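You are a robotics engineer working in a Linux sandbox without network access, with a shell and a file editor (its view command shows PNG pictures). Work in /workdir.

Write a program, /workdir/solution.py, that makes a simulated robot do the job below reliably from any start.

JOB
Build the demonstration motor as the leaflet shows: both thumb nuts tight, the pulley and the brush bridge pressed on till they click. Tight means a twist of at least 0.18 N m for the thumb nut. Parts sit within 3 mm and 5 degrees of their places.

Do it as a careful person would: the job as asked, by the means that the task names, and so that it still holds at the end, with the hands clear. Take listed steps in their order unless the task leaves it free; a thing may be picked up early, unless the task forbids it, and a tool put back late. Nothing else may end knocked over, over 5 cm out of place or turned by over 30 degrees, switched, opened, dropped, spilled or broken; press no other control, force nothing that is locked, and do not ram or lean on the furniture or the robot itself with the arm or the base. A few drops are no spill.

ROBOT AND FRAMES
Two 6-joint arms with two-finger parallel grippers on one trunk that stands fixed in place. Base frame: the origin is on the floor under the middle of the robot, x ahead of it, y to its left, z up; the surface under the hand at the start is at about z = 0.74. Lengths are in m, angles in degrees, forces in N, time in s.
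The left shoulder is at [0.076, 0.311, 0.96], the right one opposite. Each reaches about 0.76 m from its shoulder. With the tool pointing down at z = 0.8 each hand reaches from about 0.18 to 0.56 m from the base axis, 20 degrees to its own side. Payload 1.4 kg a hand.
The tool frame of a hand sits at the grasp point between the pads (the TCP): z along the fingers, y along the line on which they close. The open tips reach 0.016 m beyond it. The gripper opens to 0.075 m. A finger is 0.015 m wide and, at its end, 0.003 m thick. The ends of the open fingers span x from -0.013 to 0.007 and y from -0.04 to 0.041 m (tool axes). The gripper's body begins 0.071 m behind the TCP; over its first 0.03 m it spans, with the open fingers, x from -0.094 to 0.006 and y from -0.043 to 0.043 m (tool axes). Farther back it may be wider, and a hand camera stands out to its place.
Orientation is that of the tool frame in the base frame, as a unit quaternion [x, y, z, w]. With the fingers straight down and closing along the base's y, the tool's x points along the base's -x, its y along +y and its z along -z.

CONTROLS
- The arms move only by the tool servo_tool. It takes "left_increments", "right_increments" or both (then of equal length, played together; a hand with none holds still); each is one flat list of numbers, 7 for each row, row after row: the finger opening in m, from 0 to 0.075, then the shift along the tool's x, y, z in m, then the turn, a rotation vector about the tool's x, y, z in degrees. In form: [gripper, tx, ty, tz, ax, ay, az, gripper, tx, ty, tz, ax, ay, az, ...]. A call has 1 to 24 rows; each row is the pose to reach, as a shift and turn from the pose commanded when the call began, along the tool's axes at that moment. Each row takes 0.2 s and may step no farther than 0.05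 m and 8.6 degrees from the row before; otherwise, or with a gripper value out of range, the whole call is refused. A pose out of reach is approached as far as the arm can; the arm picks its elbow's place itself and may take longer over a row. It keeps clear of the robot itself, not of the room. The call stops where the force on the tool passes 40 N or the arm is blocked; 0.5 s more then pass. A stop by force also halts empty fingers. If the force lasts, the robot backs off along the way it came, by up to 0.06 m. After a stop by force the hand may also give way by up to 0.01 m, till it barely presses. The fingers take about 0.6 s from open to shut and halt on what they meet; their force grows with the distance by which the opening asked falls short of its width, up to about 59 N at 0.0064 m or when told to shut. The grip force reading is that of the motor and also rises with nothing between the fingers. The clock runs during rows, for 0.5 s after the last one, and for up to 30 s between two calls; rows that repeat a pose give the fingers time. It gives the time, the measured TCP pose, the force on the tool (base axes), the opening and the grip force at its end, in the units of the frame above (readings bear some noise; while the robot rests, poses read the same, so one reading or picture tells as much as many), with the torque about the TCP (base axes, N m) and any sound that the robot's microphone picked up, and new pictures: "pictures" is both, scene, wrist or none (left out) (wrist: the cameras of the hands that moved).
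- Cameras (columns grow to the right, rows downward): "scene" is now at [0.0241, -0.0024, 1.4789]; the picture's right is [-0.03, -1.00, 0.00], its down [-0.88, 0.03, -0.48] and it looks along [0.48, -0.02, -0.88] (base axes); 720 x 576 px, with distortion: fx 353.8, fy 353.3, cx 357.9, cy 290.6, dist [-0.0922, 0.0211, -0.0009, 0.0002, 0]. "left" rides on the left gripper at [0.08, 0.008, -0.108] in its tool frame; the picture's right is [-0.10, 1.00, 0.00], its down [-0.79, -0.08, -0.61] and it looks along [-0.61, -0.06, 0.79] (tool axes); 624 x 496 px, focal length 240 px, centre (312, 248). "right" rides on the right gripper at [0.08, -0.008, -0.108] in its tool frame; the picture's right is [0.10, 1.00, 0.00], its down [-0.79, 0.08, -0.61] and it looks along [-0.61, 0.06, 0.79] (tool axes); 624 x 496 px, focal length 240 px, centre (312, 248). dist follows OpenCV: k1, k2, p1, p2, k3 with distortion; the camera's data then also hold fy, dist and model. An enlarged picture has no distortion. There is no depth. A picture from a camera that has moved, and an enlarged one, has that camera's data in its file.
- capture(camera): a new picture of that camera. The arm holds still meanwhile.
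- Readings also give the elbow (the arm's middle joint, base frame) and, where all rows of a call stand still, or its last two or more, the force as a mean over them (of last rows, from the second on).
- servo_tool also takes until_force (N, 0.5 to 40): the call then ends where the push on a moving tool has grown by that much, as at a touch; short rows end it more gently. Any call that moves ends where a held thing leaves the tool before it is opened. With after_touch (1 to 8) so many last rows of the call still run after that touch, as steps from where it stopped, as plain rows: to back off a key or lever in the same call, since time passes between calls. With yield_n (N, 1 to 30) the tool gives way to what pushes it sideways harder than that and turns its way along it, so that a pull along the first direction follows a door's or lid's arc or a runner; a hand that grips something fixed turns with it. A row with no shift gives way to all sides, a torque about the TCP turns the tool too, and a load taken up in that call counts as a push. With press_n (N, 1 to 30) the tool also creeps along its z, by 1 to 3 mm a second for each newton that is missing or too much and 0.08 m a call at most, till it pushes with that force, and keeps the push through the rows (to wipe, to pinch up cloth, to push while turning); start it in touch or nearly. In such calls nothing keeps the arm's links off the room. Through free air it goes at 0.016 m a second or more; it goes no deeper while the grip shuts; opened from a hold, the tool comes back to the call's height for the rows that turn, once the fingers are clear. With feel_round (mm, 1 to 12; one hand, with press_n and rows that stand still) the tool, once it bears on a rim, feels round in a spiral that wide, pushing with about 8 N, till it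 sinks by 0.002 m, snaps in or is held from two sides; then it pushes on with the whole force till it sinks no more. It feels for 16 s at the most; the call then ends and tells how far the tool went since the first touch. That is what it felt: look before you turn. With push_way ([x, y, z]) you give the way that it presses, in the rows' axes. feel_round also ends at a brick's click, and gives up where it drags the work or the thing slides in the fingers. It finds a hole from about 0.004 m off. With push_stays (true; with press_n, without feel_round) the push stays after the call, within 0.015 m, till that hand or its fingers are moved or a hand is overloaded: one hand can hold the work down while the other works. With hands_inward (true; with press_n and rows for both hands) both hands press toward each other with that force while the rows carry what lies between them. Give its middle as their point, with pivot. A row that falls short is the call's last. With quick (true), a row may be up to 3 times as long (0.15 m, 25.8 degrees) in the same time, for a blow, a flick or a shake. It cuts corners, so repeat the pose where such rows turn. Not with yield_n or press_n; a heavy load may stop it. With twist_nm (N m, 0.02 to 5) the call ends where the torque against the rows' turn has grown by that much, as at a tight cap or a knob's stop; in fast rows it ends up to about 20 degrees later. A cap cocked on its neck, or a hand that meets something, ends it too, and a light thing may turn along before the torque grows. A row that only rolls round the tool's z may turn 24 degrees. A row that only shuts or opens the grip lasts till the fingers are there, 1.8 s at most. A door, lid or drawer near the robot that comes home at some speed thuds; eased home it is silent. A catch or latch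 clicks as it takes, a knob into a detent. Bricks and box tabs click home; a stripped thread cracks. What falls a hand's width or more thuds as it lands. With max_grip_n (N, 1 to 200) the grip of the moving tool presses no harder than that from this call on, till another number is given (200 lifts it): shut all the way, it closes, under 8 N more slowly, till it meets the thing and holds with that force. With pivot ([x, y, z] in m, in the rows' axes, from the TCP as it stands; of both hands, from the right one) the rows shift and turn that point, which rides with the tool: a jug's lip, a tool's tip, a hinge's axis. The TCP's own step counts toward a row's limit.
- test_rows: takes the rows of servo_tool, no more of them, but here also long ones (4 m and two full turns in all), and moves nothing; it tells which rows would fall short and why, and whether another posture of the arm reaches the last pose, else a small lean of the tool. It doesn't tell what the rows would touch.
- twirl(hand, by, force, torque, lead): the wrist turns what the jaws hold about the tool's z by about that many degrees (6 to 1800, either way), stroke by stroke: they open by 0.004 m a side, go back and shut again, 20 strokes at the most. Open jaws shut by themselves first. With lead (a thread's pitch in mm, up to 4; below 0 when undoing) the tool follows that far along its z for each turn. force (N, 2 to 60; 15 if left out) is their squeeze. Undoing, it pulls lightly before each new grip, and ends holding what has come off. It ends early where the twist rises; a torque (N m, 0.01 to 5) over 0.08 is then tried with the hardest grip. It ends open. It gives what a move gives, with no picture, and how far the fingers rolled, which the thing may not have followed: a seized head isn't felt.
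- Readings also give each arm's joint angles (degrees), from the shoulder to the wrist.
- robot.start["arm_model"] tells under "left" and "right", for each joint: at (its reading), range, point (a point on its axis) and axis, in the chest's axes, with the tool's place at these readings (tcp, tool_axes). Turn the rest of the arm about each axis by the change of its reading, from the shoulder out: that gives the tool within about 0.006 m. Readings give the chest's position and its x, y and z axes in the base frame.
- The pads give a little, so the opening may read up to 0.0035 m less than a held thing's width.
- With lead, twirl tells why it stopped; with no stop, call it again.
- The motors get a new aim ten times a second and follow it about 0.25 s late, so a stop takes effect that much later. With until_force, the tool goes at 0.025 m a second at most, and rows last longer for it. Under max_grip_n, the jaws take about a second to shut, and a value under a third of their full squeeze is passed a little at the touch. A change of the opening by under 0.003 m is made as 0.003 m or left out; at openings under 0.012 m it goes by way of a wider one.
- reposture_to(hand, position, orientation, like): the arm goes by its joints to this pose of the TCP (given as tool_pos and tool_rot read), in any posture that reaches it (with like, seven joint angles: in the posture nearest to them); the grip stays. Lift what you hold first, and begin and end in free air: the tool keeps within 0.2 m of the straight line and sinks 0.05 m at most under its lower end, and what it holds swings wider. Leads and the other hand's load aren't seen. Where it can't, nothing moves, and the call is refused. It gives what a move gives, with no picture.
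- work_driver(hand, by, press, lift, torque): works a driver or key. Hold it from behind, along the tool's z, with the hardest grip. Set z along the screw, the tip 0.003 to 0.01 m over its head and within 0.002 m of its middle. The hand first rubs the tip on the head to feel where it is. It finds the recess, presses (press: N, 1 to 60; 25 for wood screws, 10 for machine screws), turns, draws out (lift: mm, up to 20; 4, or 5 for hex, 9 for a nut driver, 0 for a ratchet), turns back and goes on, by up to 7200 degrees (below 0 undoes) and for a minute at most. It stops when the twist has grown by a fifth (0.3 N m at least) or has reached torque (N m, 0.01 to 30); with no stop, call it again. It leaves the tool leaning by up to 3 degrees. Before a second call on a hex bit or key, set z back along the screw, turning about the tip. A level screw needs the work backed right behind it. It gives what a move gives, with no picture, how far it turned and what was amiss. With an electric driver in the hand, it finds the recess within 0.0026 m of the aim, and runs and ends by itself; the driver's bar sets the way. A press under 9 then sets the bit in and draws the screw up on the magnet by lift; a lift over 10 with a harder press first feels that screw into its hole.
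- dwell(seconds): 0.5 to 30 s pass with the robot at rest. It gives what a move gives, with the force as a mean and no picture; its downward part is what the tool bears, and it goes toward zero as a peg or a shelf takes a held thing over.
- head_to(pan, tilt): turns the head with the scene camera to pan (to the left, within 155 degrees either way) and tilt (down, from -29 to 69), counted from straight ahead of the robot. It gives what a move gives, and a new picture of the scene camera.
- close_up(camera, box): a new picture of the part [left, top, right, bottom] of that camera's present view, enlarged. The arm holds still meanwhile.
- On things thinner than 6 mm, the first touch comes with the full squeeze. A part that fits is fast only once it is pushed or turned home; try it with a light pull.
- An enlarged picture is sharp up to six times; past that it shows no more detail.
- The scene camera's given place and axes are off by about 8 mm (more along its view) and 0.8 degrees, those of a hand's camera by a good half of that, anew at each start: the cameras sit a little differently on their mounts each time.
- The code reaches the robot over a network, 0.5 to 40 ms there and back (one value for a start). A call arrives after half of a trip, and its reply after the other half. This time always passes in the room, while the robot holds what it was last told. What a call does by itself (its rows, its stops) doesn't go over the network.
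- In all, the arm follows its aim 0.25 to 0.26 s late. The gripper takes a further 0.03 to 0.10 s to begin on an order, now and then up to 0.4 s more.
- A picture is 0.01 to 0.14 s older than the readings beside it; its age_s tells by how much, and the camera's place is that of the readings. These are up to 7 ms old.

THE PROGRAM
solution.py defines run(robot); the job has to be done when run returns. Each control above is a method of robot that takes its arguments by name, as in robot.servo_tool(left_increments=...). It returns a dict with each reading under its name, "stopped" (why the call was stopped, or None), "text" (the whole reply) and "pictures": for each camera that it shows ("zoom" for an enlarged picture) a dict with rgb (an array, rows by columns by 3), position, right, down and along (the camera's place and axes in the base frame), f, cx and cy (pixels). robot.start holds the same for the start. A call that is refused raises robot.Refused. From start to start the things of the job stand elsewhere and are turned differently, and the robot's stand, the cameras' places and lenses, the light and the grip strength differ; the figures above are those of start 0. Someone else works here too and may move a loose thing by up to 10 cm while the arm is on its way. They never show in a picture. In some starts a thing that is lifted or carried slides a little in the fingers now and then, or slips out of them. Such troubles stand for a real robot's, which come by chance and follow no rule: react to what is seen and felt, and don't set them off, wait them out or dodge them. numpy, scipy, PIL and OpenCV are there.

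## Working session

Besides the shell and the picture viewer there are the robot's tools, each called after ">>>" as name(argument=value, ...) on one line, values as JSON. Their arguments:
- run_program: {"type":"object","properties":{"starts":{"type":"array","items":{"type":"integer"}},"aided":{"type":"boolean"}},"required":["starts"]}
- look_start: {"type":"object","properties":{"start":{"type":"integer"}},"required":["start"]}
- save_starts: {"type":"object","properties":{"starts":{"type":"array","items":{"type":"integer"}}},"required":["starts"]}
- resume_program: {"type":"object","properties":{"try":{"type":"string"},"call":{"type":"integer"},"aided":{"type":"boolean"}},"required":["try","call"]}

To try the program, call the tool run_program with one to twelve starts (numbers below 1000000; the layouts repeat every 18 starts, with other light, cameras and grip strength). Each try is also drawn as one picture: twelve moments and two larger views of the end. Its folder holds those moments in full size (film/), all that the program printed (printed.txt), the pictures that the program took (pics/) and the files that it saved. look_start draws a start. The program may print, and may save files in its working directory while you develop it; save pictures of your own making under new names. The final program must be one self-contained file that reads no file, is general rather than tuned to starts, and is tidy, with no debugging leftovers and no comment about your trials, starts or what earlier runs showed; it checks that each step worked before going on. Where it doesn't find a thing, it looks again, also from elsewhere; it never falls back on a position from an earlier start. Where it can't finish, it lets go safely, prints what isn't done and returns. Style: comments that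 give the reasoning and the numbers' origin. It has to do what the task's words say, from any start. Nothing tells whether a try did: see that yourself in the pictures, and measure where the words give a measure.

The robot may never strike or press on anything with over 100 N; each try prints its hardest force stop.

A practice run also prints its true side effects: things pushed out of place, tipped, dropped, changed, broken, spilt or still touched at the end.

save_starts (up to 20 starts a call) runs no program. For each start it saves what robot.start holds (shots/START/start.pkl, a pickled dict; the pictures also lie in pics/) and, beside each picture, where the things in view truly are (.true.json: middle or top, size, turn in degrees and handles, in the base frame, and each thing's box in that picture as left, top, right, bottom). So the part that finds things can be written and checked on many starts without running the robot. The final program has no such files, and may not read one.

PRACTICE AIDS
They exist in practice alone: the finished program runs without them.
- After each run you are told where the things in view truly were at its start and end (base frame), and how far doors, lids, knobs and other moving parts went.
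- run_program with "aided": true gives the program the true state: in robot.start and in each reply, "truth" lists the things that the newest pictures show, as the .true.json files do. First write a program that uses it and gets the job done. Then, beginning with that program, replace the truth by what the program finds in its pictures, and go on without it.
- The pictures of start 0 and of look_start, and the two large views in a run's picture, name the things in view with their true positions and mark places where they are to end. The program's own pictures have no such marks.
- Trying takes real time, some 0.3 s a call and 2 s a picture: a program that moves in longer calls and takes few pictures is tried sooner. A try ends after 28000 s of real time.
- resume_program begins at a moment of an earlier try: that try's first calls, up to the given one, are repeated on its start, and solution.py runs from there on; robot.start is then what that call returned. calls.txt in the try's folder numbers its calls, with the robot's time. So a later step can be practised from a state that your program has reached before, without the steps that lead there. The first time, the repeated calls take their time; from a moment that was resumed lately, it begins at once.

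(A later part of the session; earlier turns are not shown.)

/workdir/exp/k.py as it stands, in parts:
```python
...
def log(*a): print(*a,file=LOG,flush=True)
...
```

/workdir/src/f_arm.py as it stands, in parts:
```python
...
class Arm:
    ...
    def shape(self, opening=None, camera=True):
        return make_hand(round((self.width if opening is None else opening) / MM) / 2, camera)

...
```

View /tmp/m.png

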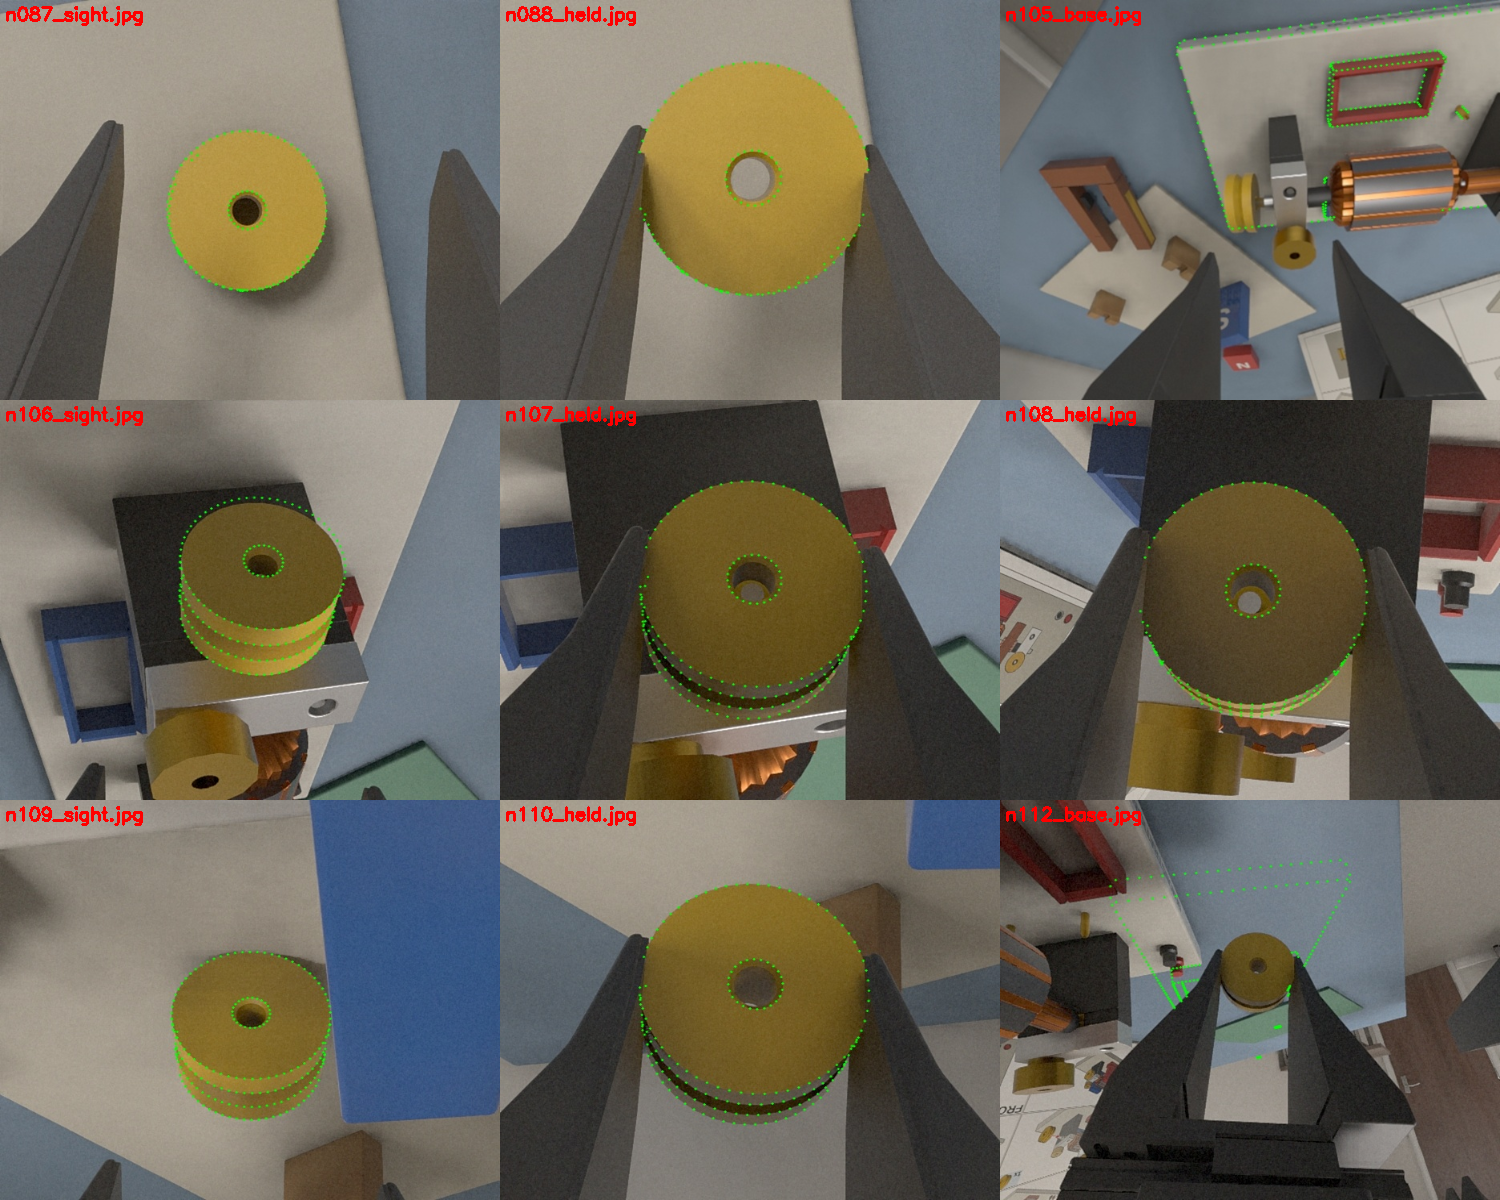

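```bash
cd /workdir; grep -H "squeeze" runs/0[23]*/log.txt | cut -c6-120; cat > /tmp/pu.py <<'E'
import re,glob
for f in sorted(glob.glob('runs/0[23]*_start*/log.txt')):
    if f<'runs/025': continue
    L=open(f).read().split('\n'); 
    for i,l in enumerate(L):
        if 'CHECKPOINT press_pulley' in l:
            j=max(k for k in range(i) if L[k].startswith('pick') and 'pulley' in L[k])
            held=[re.sub(r'.*pulley (\S+) (\d+).*',r'\1/\2',x) for x in L[j:i] if 'held pulley' in x]
            nf=sum('feed' in x for x in L[j:i])
            k=i+1
            while L[k].startswith(('  ','n',' SAYS')) and not 'seated' in L[k] and 'squeeze' not in L[k]: k+=1
            pr=[x for x in L[i:k] if x.startswith('  press')]
            last=[x for x in L[j:i] if 'feed' in x][-1]
            print(f[5:-8],L[j].split()[1][0],L[j].split()[4],held[0],held[-1],'feeds',nf,re.sub(' +',' ',last[7:]),'|',re.sub(' +',' ',pr[-1][7:]) if pr else None)
E
python3 /tmp/pu.py
```

```text
021_start0/log.txt:  squeeze 12 0.0386 10.0 False [ 1.8 -1.2  1.5  0.  -0.1 -0.1] [-0.41  0.11  1.12]
021_start0/log.txt:  squeeze 20 0.0382 16.1 False [ 1.8 -1.2  1.4  0.1 -0.2 -0. ] [-1.75 -0.36  1.39]
021_start0/log.txt:  squeeze 30 0.0382 27.0 False [ 1.7 -0.9  1.5  0.1 -0.2 -0. ] [-0.51  0.11  1.42]
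021_start0/log.txt:  squeeze 200 0.0371 58.7 False [ 1.8 -0.8  1.5  0.1 -0.2  0.1] [-2.86 -0.95  1.71]
021_start0/log.txt:  squeeze 12 0.0 4.6 False [-14.  -18.3 -32.7   3.5  -1.9  -0.2] [-0.97 -5.25  7.04]
021_start0/log.txt:  squeeze 20 0.0 4.5 False [-13.9 -18.3 -32.6   3.5  -1.9  -0.2] [-1.28 -4.86  6.15]
021_start0/log.txt:  squeeze 30 0.0 3.9 False [-13.8 -18.2 -32.7   3.5  -1.9  -0.1] [-1.01 -5.01  6.48]
021_start0/log.txt:  squeeze 200 0.0 4.1 False [-13.8 -18.2 -32.6   3.5  -1.9  -0.1] [-1.03 -5.14  6.71]
023_start0/log.txt:  squeeze 25 0.0382 False [ 0.2 -1.6 -0.   0.2 -0.3 -0.3]
023_start0/log.txt:  squeeze 45 0.0374 False [ 0.1 -1.6 -0.1  0.3 -0.3 -0.4]
023_start0/log.txt:  squeeze 25 0.0382 True [-1.  -1.2 -0.5  0.3 -0.4 -0.4]
026_start30/log.txt:  squeeze 25 0.0374 True [-0.   0.4  0.6 -0.  -0.2  0. ]
026_start34/log.txt:  squeeze 25 0.0369 True [-0.9  0.   0.1  0.  -0.1 -0.2]
030_start53/log.txt:  squeeze 25 0.0406 True [-0.4  1.3 -0.2 -0.3  0.  -0.9]
030_start61/log.txt:  squeeze 25 0.0385 True [ 0.4 -0.2 -0.3 -0.3  0.1 -0.7]
033_start46/log.txt:  squeeze 25 0.0408 True [-0.7  0.5  0.2  0.  -0.2 -1.1]
033_start63/log.txt:  squeeze 25 0.041 True [ 0.8  0.6  0.7  0.1  0.3 -0.9]
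033_start68/log.txt:  squeeze 25 0.0382 True [ 1.4 -0.6  1.6  0.3  0.  -0. ]
033_start79/log.txt:  squeeze 25 0.0414 False [-0.  -0.1  0.1  0.3  0.3 -0.8]
033_start79/log.txt:  squeeze 45 0.0407 False [-0.2  0.4  0.4  0.4  0.4 -1.2]
025_start18 r -90 0.89/180 0.90/176 feeds 3  0 [ 4.4 -0.3 0.2 0. 0. 0.1] [ 2. 0.9 -0.5] |  14 [-7.7 -0.5 -0.3 -0.1 0.2 -0.4] [15.2 -0.8 1.4] True
025_start24 r -90 0.87/183 0.85/189 feeds 4  0 [ 3.8 0. -0. 0.1 -0.2 0. ] [2. 1. 0.2] |  14 [-7.6 -1. -0.4 0. -0.4 0.2] [14.4 1.2 1.9] True
025_start26 l -38 0.86/172 0.87/172 feeds 2  0 [ 8.1 -0.4 0.8 -0.5 0.3 -0.1] [ 0.1 0.5 -0.9] |  18 [-3.2 0.4 0.8 0.1 0.3 -0.1] [-0.2 20.2 7.7] True
025_start27 r 60 0.93/160 0.93/162 feeds 3  0 [ 5.7 0.6 -0. -0.3 -0.3 0.1] [-1.3 0.2 0.1] |  16 [-4.9 -0.1 1.2 -0.5 0.3 -0.2] [ -1.7 -19.2 3.7] True
025_start28 r 38 0.75/115 0.78/116 feeds 12  0 [ 6.1 0.5 1.4 -0.4 -0.3 -0.3] [-0.8 -2.9 1.2] |  16 [-2.8 -0.8 2. -0.2 1. 0.3] [ -0.6 -14.8 4.6] True
025_start29 r -90 0.86/181 0.89/159 feeds 7 (-1.3, 0) 0 [ 6.9 0.2 0.1 0.1 -0.1 0.2] [ 1.9 1.3 -1. ] |  14 [-9.5 2.5 -1. 0.7 -0.1 0.1] [14.4 3.2 0.5] True
026_start30 r 38 0.79/101 0.74/115 feeds 3 (0, 0) 0 [ 7.2 0.8 1.6 0.2 0.2 -0.1] [-1.8 -1.2 1.4] |  18 [-1.4 2.7 2.1 0.3 0.1 -0.5] [-12.7 -14.5 8.7] False
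026_start32 r -90 0.87/156 0.90/154 feeds 2  0 [ 6.5 -0.2 -0.5 0.1 -0. 0.1] [ 2. 0.6 -0.7] |  16 [-9.2 -0.8 -2.5 -0.1 -0. -0.1] [17.5 1.6 3. ] True
026_start33 r 60 0.89/166 0.93/166 feeds 3  0 [ 3.8 -0.1 0.1 -0. -0.1 -0.1] [ 2.3 0. -0.2] |  16 [-8.6 0.2 -0.1 0.2 0.1 -0.5] [ 12.6 -10.3 1.6] True
026_start34 l 38 0.80/122 0.77/122 feeds 7  0 [ 5.3 -0.3 1. -0.1 -0.3 -0.2] [-1.8 0.8 0.2] |  18 [-4. -0.1 2. 0.5 0.3 0. ] [-0.1 19.8 7.6] False
026_start36 r -90 0.84/182 0.87/176 feeds 10  0 [ 5.1 1.2 -0.1 -0.1 0.1 0.2] [ 1.5 -0.6 -0.1] |  16 [-10. 0. -1.4 -0.2 -0. -0.1] [18. 0.6 3. ] True
026_start37 r -90 0.85/166 0.79/128 feeds 9  0 [ 6.9 0.2 0.6 0.1 -0.3 -0.1] [-2.2 -1.5 1.1] |  18 [-7.9 2. 0.6 0.6 0.3 -0.1] [-18.2 5.7 5.9] True
026_start38 r -90 0.82/182 0.85/177 feeds 3  0 [ 8. -0.2 0.1 0.2 -0.4 -0.1] [ 1.5 0.4 -0.8] |  14 [-8.9 1.9 -0.6 0.9 -0. -0.1] [13.9 -4.5 1.5] True
030_start41 l -90 0.88/180 0.88/132 feeds 6  0 [ 6.3 0.3 -0.5 -0.1 -0.4 0.2] [ 3. -0.2 -0.6] |  16 [-8.3 -3.1 -0.7 -0.6 -0.1 -0.1] [16.8 -3.5 2.5] True
030_start42 r -90 0.85/181 0.83/180 feeds 22  0 [ 6.8 1.4 -2.2 0. -0.2 0.1] [ 2.3 1.6 -0.8] |  18 [-10.3 -0.5 -4.5 -0.4 0.4 0.3] [19.4 1. 6.1] True
030_start44 r -90 0.88/167 0.87/161 feeds 3  0 [ 8.3 1. 0.3 -0.2 -0.3 -0.2] [ 0.5 1. -0.6] |  16 [-12. 5.3 -5.1 1.1 1. 0.8] [ 1.9 17. 4.4] True
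030_start45 r 60 0.92/161 0.94/167 feeds 3  0 [ 5.1 0.8 0.2 0.2 -0. 0. ] [-1.4 -1.4 -0.4] |  16 [-4.5 0.4 0.9 -0.1 0.4 -0.1] [ -0.3 -18.4 5.1] True
030_start47 r -90 0.80/169 0.82/167 feeds 4  0 [ 5.3 0.6 0.3 0. -0.5 0.1] [ 2.2 0.6 -0.2] |  16 [-10.6 2.1 -1.2 0.6 -0.4 -0. ] [17.3 3.5 4.1] True
030_start49 r -90 0.91/168 0.88/166 feeds 4  0 [ 5.8 0.3 0.3 0.2 -0.4 -0.1] [-1.3 -0.9 0.5] |  16 [-7.6 0.9 -0.1 0.4 0.5 0.4] [-18.2 3.9 4.9] True
030_start50 r -90 0.84/159 0.89/159 feeds 44  0 [ 7.2 0.1 0.7 0. -0. -0. ] [2.9 0.7 0. ] |  16 [-7.8 -0.9 -1. -0. -0.1 -0.2] [17.3 1.6 2.1] True
030_start51 r 60 0.90/161 0.91/168 feeds 2  0 [ 8. -0.1 -0. 0. 0.1 -0.1] [2. 0.7 0.1] |  16 [-8.5 0.8 0.4 0.3 0.4 -0.5] [13.9 -8.7 5.3] True
030_start53 r 30 0.79/121 0.79/117 feeds 9  1 [ 6.6 0. -1. -0.4 -0.2 -1. ] [ 1.1 -3.8 1.1] |  18 [ 0.6 -0.2 -0.6 -0.4 -0.5 -0.7] [ -3.1 -17. 5.6] False
030_start57 r -90 0.87/171 0.85/167 feeds 18  0 [ 6.6 0.6 0.7 -0.1 -0.1 0.1] [ 2.2 0. -0.5] |  16 [-9.6 -2.5 -0.4 -0.2 0.2 -0. ] [17.5 -7.1 3.5] True
030_start58 r -90 0.88/168 0.88/147 feeds 11 (0, -1.3) 0 [ 7. -0.1 1.1 -0. -0. -0.3] [-0.4 -1.4 0.1] |  16 [-10.6 -0.5 0. 0.1 0.8 0. ] [-13.6 9.8 6.2] True
030_start61 r 38 0.76/117 0.74/116 feeds 12 (-2.4, 0) 0 [ 8. 0.8 1. 0.4 0.4 -0.1] [-2.1 -1.4 1.9] |  18 [-1.7 1.3 1.9 0. 0.2 -0.5] [-12.1 -19.2 11.9] False
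033_start46 r 38 0.75/113 0.77/115 feeds 12  0 [ 7.7 0.4 1.5 -0. -0.5 -0.2] [-1.2 -1.5 -0.5] |  18 [-0.3 -0.8 1.7 -0.5 0.3 -0.3] [ -2.9 -22.3 9.6] False
033_start48 r 38 0.83/115 0.82/115 feeds 12  0 [ 8.2 0.1 0.6 -0.1 -0.3 -0.2] [-1.5 -1.2 0.3] |  14 [-3.4 -0.7 2.6 -0.1 0.1 -0.2] [ -7.7 -11.2 1.1] True
033_start52 r -90 0.88/167 0.75/124 feeds 5  0 [ 4.8 0.6 0.3 -0. -0. 0. ] [ 0.9 2.9 -0.9] |  16 [-9.3 -1. -0.2 -0.7 0.3 0.3] [ 1.9 17.1 3.3] True
033_start54 r -90 0.88/184 0.87/185 feeds 3  0 [6.8 0.9 0.1 0. 0.1 0.1] [1.6 0.6 0.3] |  16 [-9.5 -0.8 -0.7 -0.1 -0. 0.1] [16.9 -1.6 3.6] True
033_start55 r -90 0.84/166 0.70/145 feeds 34 (-1.3, 0) 6 [ 8. 0.8 0.8 0.5 -0.3 0.1] [-1.3 1.2 -1.4] | None
033_start55 r -90 0.84/166 0.71/148 feeds 46 (-1.3, 0) 0 [ 6.4 -0.6 1.9 -0.1 -0.2 -0.1] [-1.2 -0.8 -0.8] |  16 [-10.2 -0.4 1.1 0.3 0.4 0.4] [-17.2 4.6 3.6] True
033_start56 r -90 0.86/182 0.87/180 feeds 3  0 [ 6.7 1.2 0.4 0.1 -0.2 0. ] [2. 0.8 0.5] |  16 [-10.3 2.4 -0.8 0.7 -0.2 -0.1] [17.7 -3.9 2.6] True
033_start59 r -90 0.85/181 0.87/160 feeds 4 look 3 [ 7.8 0.5 2.2 0.1 -0.7 -0.2] [ 1.3 0.2 -0.9] |  14 [-11. -0.3 -1.8 -0.1 0.1 -0. ] [17.8 -2.3 1.6] True
033_start60 r -90 0.85/181 0.87/181 feeds 3  0 [ 5.8 0.5 -0.3 -0.2 -0.1 -0.1] [ 2.3 0.7 -0.5] |  14 [-9. -0.9 -1.1 -0.2 -0.6 0. ] [12.8 1.2 -0.8] True
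033_start63 r 60 0.93/160 0.92/161 feeds 6  0 [ 4.8 0.1 0.2 -0.1 -0.2 -0. ] [-0.7 0.2 -1. ] |  18 [-3.8 -0.6 0.9 -0.4 0.4 -0.1] [ -2.7 -18.7 6.4] False
033_start67 r -90 0.88/153 0.85/158 feeds 18  0 [ 6.3 -0.4 0.6 -0.1 -0.1 0.1] [-0.3 0.3 -0.2] |  16 [-7.9 1.1 -0.4 0.3 0.5 0.1] [-16. 7.9 3.7] True
033_start68 r -90 0.87/158 0.88/137 feeds 18 (-2.4, 0) 0 [ 7.9 -0.2 2.2 0.4 -0.5 -0.2] [1.7 1.7 0.5] |  18 [-12.5 -1.9 -1.2 -0.4 0.2 -0.2] [17.1 0.6 6.5] False
033_start79 r 38 0.76/118 0.77/119 feeds 31  0 [ 6.6 -0.3 1.4 -0.2 -0.1 -0.1] [-3. -2.8 2.1] |  18 [ 2.5 -0. 2.9 -0.5 0.4 -0.3] [-15.7 -21.7 16.7] False
```

```bash
cd /workdir; grep -n "SAYS" runs/033_start79/log.txt | tail -8 | cut -c1-200; ./lg 023_start0 "pulley" 200 | grep "feed\|press\|squeeze\|pick\|TROUB\|heard\|PLAN" | head -50 | cut -c1-130; cd runs/033_start79; python3 -c "
import cv2,glob,numpy as np
a=cv2.imread('n105_base.png'); b=cv2.imread('n106_sight.png'); c=cv2.imread('n107_held.png'); print(a.shape,b.shape)
h,w=a.shape[:2]
a=cv2.resize(a[int(h*.3):int(h*.75),int(w*.38):int(w*.83)],(750,600),interpolation=cv2.INTER_CUBIC)
im=np.hstack([a,cv2.resize(b,(750,600))]); cv2.imwrite('/tmp/m.png',(255*(im/255.)**.7).astype(np.uint8))"
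```

```text
204:  SAYS 451 servo_tool ['stopped in row 8 (left hand): the torque grew by the amount asked; the commanded pose is now the measured one']
233:  SAYS 492 servo_tool ['heard: thud', 'stopped in row 5 (right hand): the held thing left the tool; the commanded pose is now the measured one']
286:  SAYS 612 servo_tool ['stopped in row 9 (right hand): the torque grew by the amount asked; the commanded pose is now the measured one']
TROUBLE the pulley doesn't sit in its place
PLAN pulley 2.9 [('l', 90, 34, (0.4), (0.0)), ('l', -90, 34, (0.0), (0.5))] cpu 0.9
pick left pulley lean 90 w 32.8/34.0 [ 2. -0. 3.7 0.1 0.7 -0.4] drop 2.0 [-0.53 0.63 0.53]
PLAN pulley 1.5 [('l', -90, 34, (0.0), (0.5))] cpu 0.3
pick left pulley lean -90 w 32.0/34.0 [ 0. -0.5 0.2 0.4 0.1 0.2] drop 1.7 [ 0.27 -0.01 0.34]
 feed 0 [11.9 0.2 -1.8 -0. 0.3 0.1] [ 1.5 -0.2 0.3]
 feed 1 [10.6 -0.2 -0.4 -0.3 -0.7 0.2] [ 4.1 -0.9 -0.1]
 feed (0, 0) 2 [10.5 -0.8 -0.4 -0.3 -0.8 0.4] [ 2.1 -0.7 -1.2]
 feed look 0 [10.1 -0.1 0.1 -0.2 -0. -0. ] [ 2.2 -0.2 0.7]
 feed 0 [ 5.2 0. -0.3 -0.1 0.1 -0. ] [ 3.2 -1.3 -0.2]
 feed 0 [ 0.7 0.1 0.2 -0.2 -0. -0. ] [ 2.2 -1.1 -0.6]
 press 4 [-1.8 0.2 0.6 -0.2 0.1 -0. ] [ 6.3 -1.2 0.3] False
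 press 6 [-2.6 0.4 0.3 -0.2 -0.1 -0. ] [ 8.5 -1.2 0.6] False
 SAYS 102 servo_tool ['heard: snap']
 squeeze 25 0.0382 True [-1. -1.2 -0.5 0.3 -0.4 -0.4]
(496, 624, 3) (496, 624, 3)
```

View /tmp/m.png

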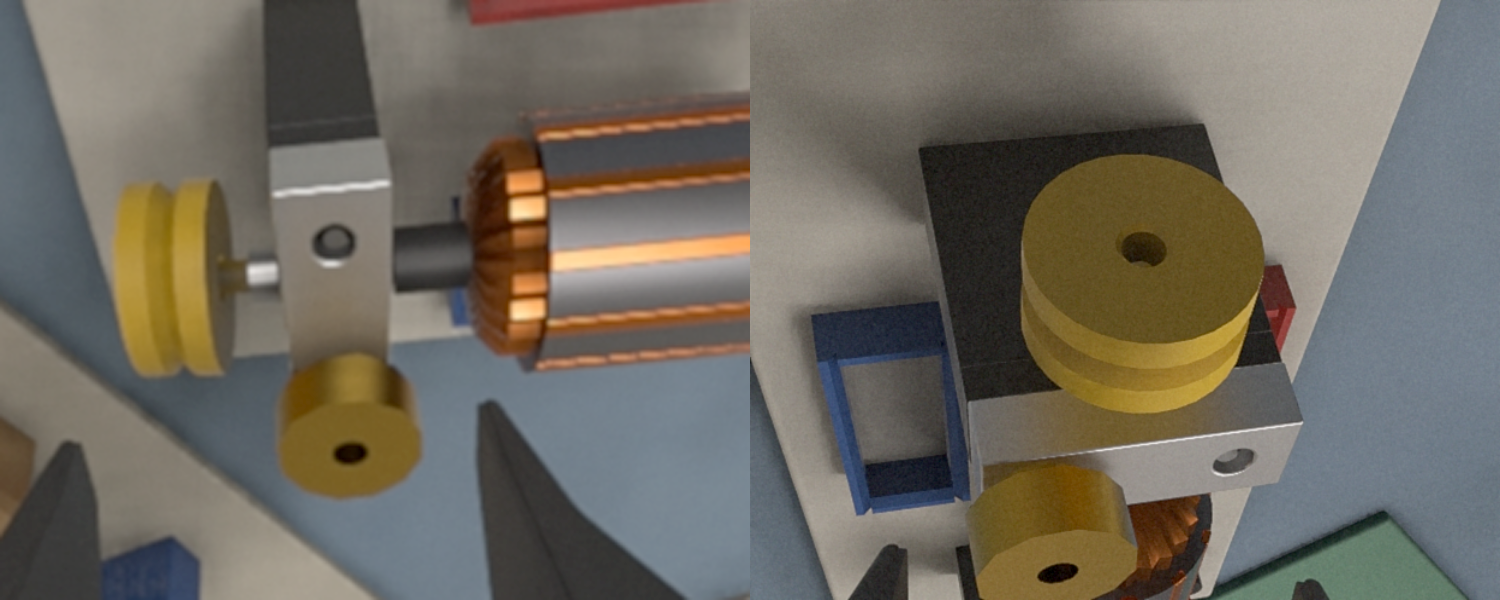

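```bash
cd /workdir; ls; wc -l src/*.py exp/k.py; cat mk.sh; cat exp/k.py; cat exp/full.py
```

```text
exp
lg
mk.sh
pics
runs
shots
solution.py
src
start0
   162 src/a_kin.py
   112 src/b_model.py
   185 src/c_parts.py
   243 src/d_vision.py
   281 src/e_world.py
   283 src/f_arm.py
   225 src/g_cell.py
   170 src/h_grasp.py
   334 src/i_job.py
   144 src/j_base.py
   239 src/k_insert.py
   331 src/l_build.py
    50 exp/k.py
  2759 total
#!/bin/bash
cat /workdir/src/*.py /workdir/exp/k.py "$@" > /workdir/solution.py && python3 -c "import ast;ast.parse(open('/workdir/solution.py').read())"
import time, pickle, os, traceback
np.set_printoptions(precision=2, suppress=True, linewidth=200)
LOG=open('log.txt','w'); T0=time.time(); WALL=3300
def log(*a): print(*a,file=LOG,flush=True)
def six(T): return np.r_[T[:3,3]*1000,np.degrees(rotvec(T))].round(1)
def keep(v,tag,extra=None):
    cv2.imwrite(tag+'.png',v.rgb[:,:,::-1]); pickle.dump(dict(f=v.f,cx=v.c[0]+.5,cy=v.c[1]+.5,position=v.T[:3,3],right=v.T[:3,0],down=v.T[:3,1],along=v.T[:3,2],r=extra),open(tag+'.pkl','wb'))
def down(p,yaw=0,tilt=0): return pose(p)@rot('z',yaw)@DOWN@rot('y',tilt)
NOTE=[0]
def note(tag,view,things,*a):
    NOTE[0]+=1; name='n%03d_%s'%(NOTE[0],tag); log(name,*a); keep(view,name,dict(things=[T for _,T in things],white=view.white,name=a[0]))
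    im=np.ascontiguousarray((255*(view.rgb[:,:,::-1]/255.)**0.7).astype(np.uint8))
    for sh,T in things[:1]:
        if T is not None:
            for u in in_sight(sh,T,view,things[1:])[1]: cv2.circle(im,tuple(int(x) for x in u*16),14,(0,255,0),-1,cv2.LINE_AA,4)
    cv2.imwrite(name+'.jpg',im)
class Halt(BaseException): pass
class Counted:
    def __init__(s,robot): s.r=robot; s.start=robot.start; s.n=0; s.Refused=robot.Refused; s.t=0
    def __getattr__(s,k):
        def f(**a):
            if time.time()-T0>WALL or os.path.exists('/workdir/STOP'): raise Halt()
            s.n+=1; r=getattr(s.r,k)(**a); s.t=r.get('time_s',s.t)
            x=[l for l in r.get('text','').split('\n') if l.strip() and 'joints allow' not in l and not l.startswith(('left_','right_','chest','head','time'))]
            if x and k not in('close_up','capture','head_to'): log('  SAYS',s.n,k,x)
            return r
        return f
def mark(c,tag):
    w=c.world; S=dict(levelled=c.levelled,white=c.white,scene=c.scene,table=w.table,boards=[(b.high,T) for b,T in w.boards],cradle=w.cradle and w.cradle[1],leaflet=w.leaflet and (w.leaflet[0].__dict__,w.leaflet[1]),base=w.base.T,
      parts=[(p.T,p.seat and SEATS.index(p.seat)) for p in w.parts],fastened=[p.fastened for p in w.parts],arms=[dict(errors=a.errors,opening=a.opening,bias=a.bias,command=a.command,strained=a.strained,white=a.white,grasp=a.grasp) for a in c.arms],
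      loads=[a.load and (w.parts.index(a.load),a.hold.__dict__) for a in c.arms],q=[a.q for a in c.arms])
    pickle.dump(S,open(f'cp_{tag}.pkl','wb')); log('CHECKPOINT',tag,'call',c.robot.n,'sim %.0f wall %.0f cpu %.0f'%(c.robot.t,time.time()-T0,time.process_time()))
def restore(c,path):
    S=pickle.load(open(path,'rb')); w=c.world; c.levelled,c.white,c.scene,w.table,w.base.T=S['levelled'],S['white'],S['scene'],S['table'],S['base']
    for h,T in S['boards']: b=Shape(10); b.box(-h[0]/MM,h[0]/MM,-h[1]/MM,h[1]/MM,0,6); w.boards.append((b.done(),T))
    if S['cradle'] is not None: w.cradle=CRADLE,S['cradle']
    if S['leaflet']: b=Shape(); b.__dict__=S['leaflet'][0]; w.leaflet=b,S['leaflet'][1]
    for p,(T,i) in zip(w.parts,S["parts"]): p.T=T; p.top=UP if T is None else T[:3,2]; p.seat=None if i is None else SEATS[i]; p.on_base=p.seat and p.seat.T
    for p,f in zip(w.parts,S.get('fastened',())): p.fastened=f
    w.walls=w.table[w.table[:,0]>-0.5]
    for a in c.arms: a.walls=w.walls
    for a,d in zip(c.arms,S['arms']): a.__dict__.update(d)
    for a,l in zip(c.arms,S.get('loads',())):
        if l: a.load=w.parts[l[0]]; a.load.held=True; a.hold=Hold(**l[1])
    return S
def guarded(f):
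    try: f()
    except Halt: log('HALTED'); print('watchdog')
    except Trouble as e: log('GAVE UP',e); print('gave up',e)
    except Exception: log(traceback.format_exc()); print('CRASH')
run0=run
def run(robot):
    guarded(lambda: run0(Counted(robot)))
```

```bash
cd /workdir; cat src/l_build.py
```

```text
# ---------------------------------------------------------------- building the motor

TIGHT = 0.32        # N m as read: the 0.18 that is asked, and 0.14 that the joints' friction may add to the reading


class Builder(Mover):
    def fit_part(self, seat):
        """One step of the leaflet; after a trouble it goes on from where the part has got to."""
        part = next((part for part in self.world.parts if part.seat is seat), None) or self.mount(seat)
        if seat.kind is NUT and not part.fastened:
            self.tighten(part)
        if seat.kind is PULLEY and not part.fastened:
            self.squeeze(part)
        if seat.kind is BRIDGE and not part.fastened:
            self.unseat(part, seat.T)
        self.confirm(part)

    def mount(self, seat):
        """Takes a part to its seat, by way of other grips if need be."""
        world = self.world
        for _ in range(9):
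            parts = [part for part in world.parts if part.kind is seat.kind and not part.seat]
            if all(part.T is None for part in parts):
                self.sweep(parts[0])
            parts = [part for part in parts if part.on_base is not None] or [part for part in parts if part.T is not None]
            if seat.kind is NUT and parts[0].on_base is not None:
                arm = self.unscrew(parts[0], seat)
                self.insert(arm, seat, Grip(arm.hold, arm.T, Wrench.WIDE, 0))
                return parts[0]
            plans = [plan for plan in (self.plan(part, seat, False) for part in parts) if plan and plan[0] < 3.3]
            for part in sorted(parts, key=lambda part: -part.T[2, 2]):
                plans = plans or [plan for plan in [self.plan(part, seat)] if plan]
            part = min(plans, key=lambda plan: plan[0])[1][0][0].part if plans else parts[0]
            if not plans:
                self.make_way(part, seat)
                continue
            if self.leaning_on(part):
                self.put_aside(self.leaning_on(part))
                continue
            cost, moves = min(plans, key=lambda plan: plan[0])
            log('PLAN', seat.name, '%.1f' % cost, [(a.arm.hand[0], g.hold.lean, round(g.hold.width / MM), round(g.cost, 1), round(h.cost, 1)) for a, g, b, h in moves])
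            here, take, _, leave = moves[0]
            if len(moves) > 1:
                self.shift(moves[0])
            elif self.pick(here.arm, part, take):
                self.insert(here.arm, seat, leave)
                return part
        raise Trouble('the %s can\'t be brought to its place' % seat.kind.name)

    def loose(self, but):
        return [part for part in self.world.parts if part is not but and part.T is not None and part.on_base is None]

    def leaning_on(self, part):
        for other in self.loose(part) if lies_flat(part.kind, part.T, 10) else ():
            if other.kind is not ARMATURE and not lies_flat(other.kind, other.T, 10) and clearance(part.body, other.body) < 0.002:
                return other

    def make_way(self, part, seat):
        """No grip brings a part to its seat: moves a loose part that hinders, the base or the part itself."""
        place = seat.kind.shape, self.world.base.T @ seat.T
        others = sorted(self.loose(part), key=lambda other: min(clearance(part.body, other.body, 0.2), 0.6 * clearance(place, other.body, 0.3)))
        for other in others[:4]:
            T, other.T = other.T, None
            plan, other.T = self.plan(part, seat), T
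            if plan:
                return self.put_aside(other)
        if not any(self.seat_site(arm, part, seat).cheapest() for arm in self.arms):
            self.fetch_base()
        elif self.nudge(part):
            return
        elif others and clearance(part.body, others[0].body, 0.06) < 0.05:
            return self.put_aside(others[0])
        raise Trouble('no grip brings the %s to its place' % seat.kind.name)

    def insert(self, arm, seat, grip):
        part, base, self.trying = arm.load, self.world.base.T, grip.T
        place = inv(base) @ grip.T @ inv(grip.hold.G)
        if part.kind is NUT:                            # it goes on with the wrist turned back for the first stroke
            wrench = Wrench(arm, seat, base, inv(arm.grasp))
            if len(wrench.yaws) < 3:
                raise Trouble('the nut lies badly in the fingers')
            place = seat.T @ rot('z', wrench.yaws[0])
        job = Insertion(self, arm, seat, place)
        self.travel(arm, job.at(seat.clear))
        for _ in range(4):
            job.line_up()
            if self.start_nut(job, wrench) if part.kind is NUT else self.press_on(job) if part.kind in (PULLEY, BRIDGE) else job.lower():
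                part.seat, part.on_base, part.fastened = seat, seat.T, arm.clicked and part.kind in (PULLEY, BRIDGE)
                self.release(arm, Wrench.WIDE if part.kind is NUT else grip.opening)
                part.fastened &= arm.clicked
                return self.world.move_base(self.world.base.T)
            log('BACK OFF')
            job.back_off()
        raise Trouble('the %s won\'t go in' % seat.name)

    def press_on(self, job):
        job.arm.clicked = False
        if not job.feed(job.seat.entry - 0.005):
            return False
        mark(self, 'press_' + job.seat.kind.name)
        job.feed(0.002, 3)
        if job.beside() > 0.0045 and not job.arm.clicked:
            return False
        job.press(18 if job.seat.kind is PULLEY else 22)
        return True

    def squeeze(self, part):
        """Presses the pulley home between the fingers, one on its face and one behind its post, which
        can't slide the base. If even that gives no click, it has to go on the other way round."""
        base, wide = self.world.base.T, 0.056
        places = [pose((0.0805, y, z)) @ rot('z', yaw) @ DOWN @ rot('y', tilt) @ pose((0, 0, -0.016))
                  for y, z in ((-0.013, 0.046), (-0.006, 0.058)) for yaw in (90, 270) for tilt in range(-45, 46, 15)]
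        options = [(min(arm.spare(base @ G), arm.spare(shifted(base @ G, 0.04 * UP))), arm, G) for arm in self.arms for G in places]
        options = [(min(spare, 15) + 3000 * self.room(arm, base @ G, wide, far=0.004), arm, G) for spare, arm, G in options if spare > 3]
        if options:
            _, arm, G = max(options, key=lambda option: option[0])
            self.park(*(other for other in self.arms if other is not arm))
            arm.grip(wide)
            self.travel(arm, shifted(base @ G, 0.04 * UP))
            G, arm.clicked = self.base_seen(arm, part.middle) @ G, False
            arm.approach(G, UP, 0.025, 0.015, 0.007, 0)
            if gap(arm.T, G)[0] > 0.005:
                raise Trouble('the fingers met something beside the pulley')
            for force in (25, 45):
                if not arm.clicked:
                    arm.grip(0.0, force)
                    log('  squeeze', force, arm.width, arm.clicked, six(inv(G) @ arm.T))
            part.fastened = arm.clicked
            arm.grip(wide)
            self.rise(arm)
        if not part.fastened:
            self.unseat(part, part.seat.T @ twins(PULLEY)[2])

    def start_nut(self, job, wrench):
        """Sets the nut on its stud and gives it a first turn; a light pull tells if the thread has caught."""
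        arm = job.arm
        if not job.feed(job.seat.entry - 0.001, 7, job.seat.entry + 0.0005) or job.beside() > 0.004:
            return False
        arm.move(job.at(job.left() - 0.003), 0.03)
        log('  on stud', job.state(), arm.force)
        wrench.base, wrench.tool = job.base, pose(job.left() * UP) @ inv(arm.grasp)
        wrench.turn(wrench.yaws[1:], 3.0, twist_nm=0.15)
        if wrench.holds(0.006):
            return True
        wrench.tool = pose(0.015 * UP) @ wrench.tool
        arm.move(wrench.at(wrench.yaw()))
        wrench.turn(wrench.yaws[::-1])
        return False

    def wrench_on(self, part, seat):
        """Brings a hand's open fingers down round a nut on its stud."""
        wrench = max((Wrench(arm, seat, self.world.base.T) for arm in self.arms), key=lambda w: len(w.yaws) + 4 * (w.arm is self.nearest(part)))
        if len(wrench.yaws) < 3:
            raise Trouble('no hand can turn the %s' % seat.name)
        arm, start = wrench.arm, wrench.yaws[0]
        self.park(*(other for other in self.arms if other is not arm))
        if arm.opening != Wrench.WIDE:
            arm.grip(Wrench.WIDE)
        self.travel(arm, shifted(wrench.at(start), 0.035 * UP))
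        wrench.base, found = self.examine(arm, part, seat)
        if found.support < 0.45:
            self.unseat(part, None)
        arm.approach(wrench.at(start), UP, 0.02, 0.008, 0)
        return wrench

    def tighten(self, part):
        wrench = self.wrench_on(part, part.seat)
        mark(self, 'nut_%d' % SEATS.index(part.seat))
        part.fastened = wrench.tighten(TIGHT)
        self.rise(wrench.arm)
        if not part.fastened:
            raise Trouble('the %s doesn\'t get tight' % part.seat.name)

    def unscrew(self, part, seat):
        """Takes a nut that has jammed on its stud off again, to start it anew. Returns the arm that holds it."""
        wrench = self.wrench_on(part, seat)
        wrench.undo()
        arm = wrench.arm
        arm.grasp = inv(wrench.tool) @ pose((seat.entry - 0.001) * UP)
        arm.load, arm.hold, part.held, part.on_base = part, Hold(inv(arm.grasp), arm.width, 0, 0), True, None
        self.lift(arm, 0.025 * UP)
        self.inspect(arm, 0.003)
        return arm

    def nearest(self, part):
        return min(self.arms, key=lambda arm: np.linalg.norm(arm.T[:3, 3] - part.middle))

    def examine(self, arm, part, seat, *also):
        """The base's pose and the fit of a part in or near its seat, as this arm's camera sees them."""
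        kind, world = part.kind, self.world
        base = self.base_seen(arm, part.middle)
        view = arm.look(part.middle, kind.radius + 0.015, arm.white)
        others = [(shape, base @ inv(world.base.T) @ T) for shape, T in world.bodies([part])] + [(arm.shape(camera=False), arm.T)]
        found = Fit(None, -1)
        for i, place in enumerate([*also] + [shifted(seat.T, seat.out * out) for out in (0, 0.004, 0.009)]):
            if found.support < 0.8 or i <= len(also):
                guess = base @ place
                new = fit(kind.shape, guess, [view], others, 0.003, (guess, (0.002, 0.002, 0.002, 3, 3, 20 if kind.round else 3)))
                new = world.judge(kind, new, view, others)
                found = new if new.support > found.support + 0.04 else found
        note('seated', view, [(kind.shape, found.T)] + others, kind.name, '%.2f' % found.support, found.count, (apply(inv(base) @ found.T, kind.middle) - apply(seat.T, kind.middle)).round(4) / MM, six(inv(base) @ found.T @ inv(seat.T))[3:])
        return base, found

    def vantages(self, part):
        """Arms and poses from which to look at a part on the base, each from another side."""
        P, others, chosen = apply(part.T, part.kind.shape.filling), self.world.bodies([part]), []
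        for distance in (0.19, 0.23, 0.27):
            options = [(arm, self.viewpoint(arm, part.middle, distance, yaw, tilt)) for arm in self.arms for tilt in (10, -15) for yaw in range(0, 360, 30)]
            options = [(arm, T) for arm, T in options if arm.reaches(T, 5) and self.room(arm, T) > 0.02]
            for arm, T in sorted(options, key=lambda o: hidden((o[1] @ o[0].mount)[:3, 3], P, others).mean() + 0.3 * gap(o[0].T, o[1])[0]):
                if len(chosen) < 2 and all(gap(T, S)[1] > 50 for S in chosen):
                    chosen.append(T)
                    yield arm, T

    def confirm(self, part):
        """Measures how a part sits, and looks from other sides before it believes bad news. The
        limits keep within the job's 3 mm and 5 degrees; the bars need the armature quite home."""
        kind, seat, arm, bad, enough = part.kind, part.seat, self.nearest(part), [], 0.55
        proud, tilted = (0.001, 1.5) if kind is ARMATURE else (0.0022, 4)
        views = [(arm, None)] * int(np.linalg.norm(arm.T[:3, 3] - part.middle) < 0.13)
        for arm, T in itertools.chain(views, self.vantages(part)):
            if T is not None:
                self.park(*(other for other in self.arms if other is not arm))
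                self.travel(arm, T)
            base, found = self.examine(arm, part, seat, *bad)
            if found.support > enough:
                sits = aligned(kind, inv(base) @ found.T, seat.T)
                off = apply(sits, kind.middle) - apply(seat.T, kind.middle)
                if off @ seat.out < proud and np.linalg.norm(off) < 0.0035 and gap(sits, seat.T)[1] < tilted:
                    return
                if not part.fastened:                   # a poorer fit doesn't overrule this one
                    enough = max(enough, found.support - 0.07)
                if not part.fastened or found.support > GOOD_FIT:
                    bad = [sits]
        if bad or not part.fastened:                    # only a good fit overrules a click or a tight twist
            self.unseat(part, bad[0] if bad else None)

    def unseat(self, part, on_base):
        part.seat, part.on_base, part.T, part.fastened = None, on_base, None, False
        self.world.move_base(self.world.base.T)
        part.top = UP if on_base is None else part.T[:3, 2]
        raise Trouble('the %s doesn\'t sit in its place' % part.kind.name)

    # ---- the whole job

    def prepare(self):
        self.first_look()
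        for arm in self.arms:
            self.calibrate(arm, 4)
            self.park(arm)

    def let_go(self):
        """Sets down whatever is held, and draws the empty hands up."""
        for arm in self.arms:
            if arm.load and arm.width < arm.hold.width - 0.006:
                arm.lose_load()
            if arm.load:
                arm.load.T = arm.T @ arm.grasp
                if self.room(arm, arm.T) < 0.015:
                    self.lift(arm, self.way_off(arm.load))
                self.put_back(arm)
            elif arm.T[2, 3] < 0.9:
                arm.follow([arm.q])
                if arm.opening == 0:
                    arm.grip(min(OPEN, arm.width + 0.012))
                self.rise(arm, 0.06)

    def persist(self, step, *args):
        """Does a step; after a trouble it frees the hands, looks afresh and tries again."""
        for attempt in range(7):
            try:
                if attempt:
                    self.let_go()
                    if step != self.prepare:
                        self.look_again()
                        mark(self, 't%d' % self.robot.n)
                return step(*args)
            except (Trouble, ValueError, self.robot.Refused) as trouble:
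                last = trouble
                if not isinstance(trouble, Trouble): log('ERROR', traceback.format_exc())
                if self.trying is not None:
                    self.shunned.append(self.trying)
                self.trying = None
                print('Trying again:', trouble)
                log('TROUBLE', trouble)
        raise Trouble(last)

    def build(self, to_do):
        """Works through the leaflet's steps, and strikes each off the list once it has been seen done."""
        self.persist(self.prepare)
        mark(self, 'cal')
        self.persist(self.fetch_base)
        mark(self, 'base')
        # The magnets alone stand loose, so they are checked once more at the end.
        for seat in SEATS + [seat for seat in SEATS if seat.kind in (RED, BLUE)]:
            self.shunned = []
            to_do.add(seat)
            self.persist(self.fit_part, seat)
            to_do.remove(seat)
            mark(self, str(SEATS.index(seat)))

    def withdraw(self):
        """Frees the hands and draws them clear. A load for which no place is found is lowered where it
        is, till something bears it."""
        for last_resort in (False, False, True, True):
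            try:
                for arm in self.arms:
                    if arm.load and last_resort:
                        self.touch_down(arm, arm.T, 60)
                        self.release(arm, min(OPEN, arm.width + 0.012))
                self.let_go()
                return self.park()
            except (Trouble, ValueError, self.robot.Refused) as trouble:
                print('While drawing the hands clear:', trouble)


def run(robot):
    builder, to_do = Builder(robot), set(SEATS)
    try:
        builder.build(to_do)
    except Trouble as trouble:
        print('Giving up:', trouble)
        log('GAVE UP', trouble)
    builder.withdraw()
    if to_do:
        print('Not done:', ', '.join(seat.name for seat in SEATS if seat in to_do))
    else:
        print('The motor is built.')
        log('DONE')
```

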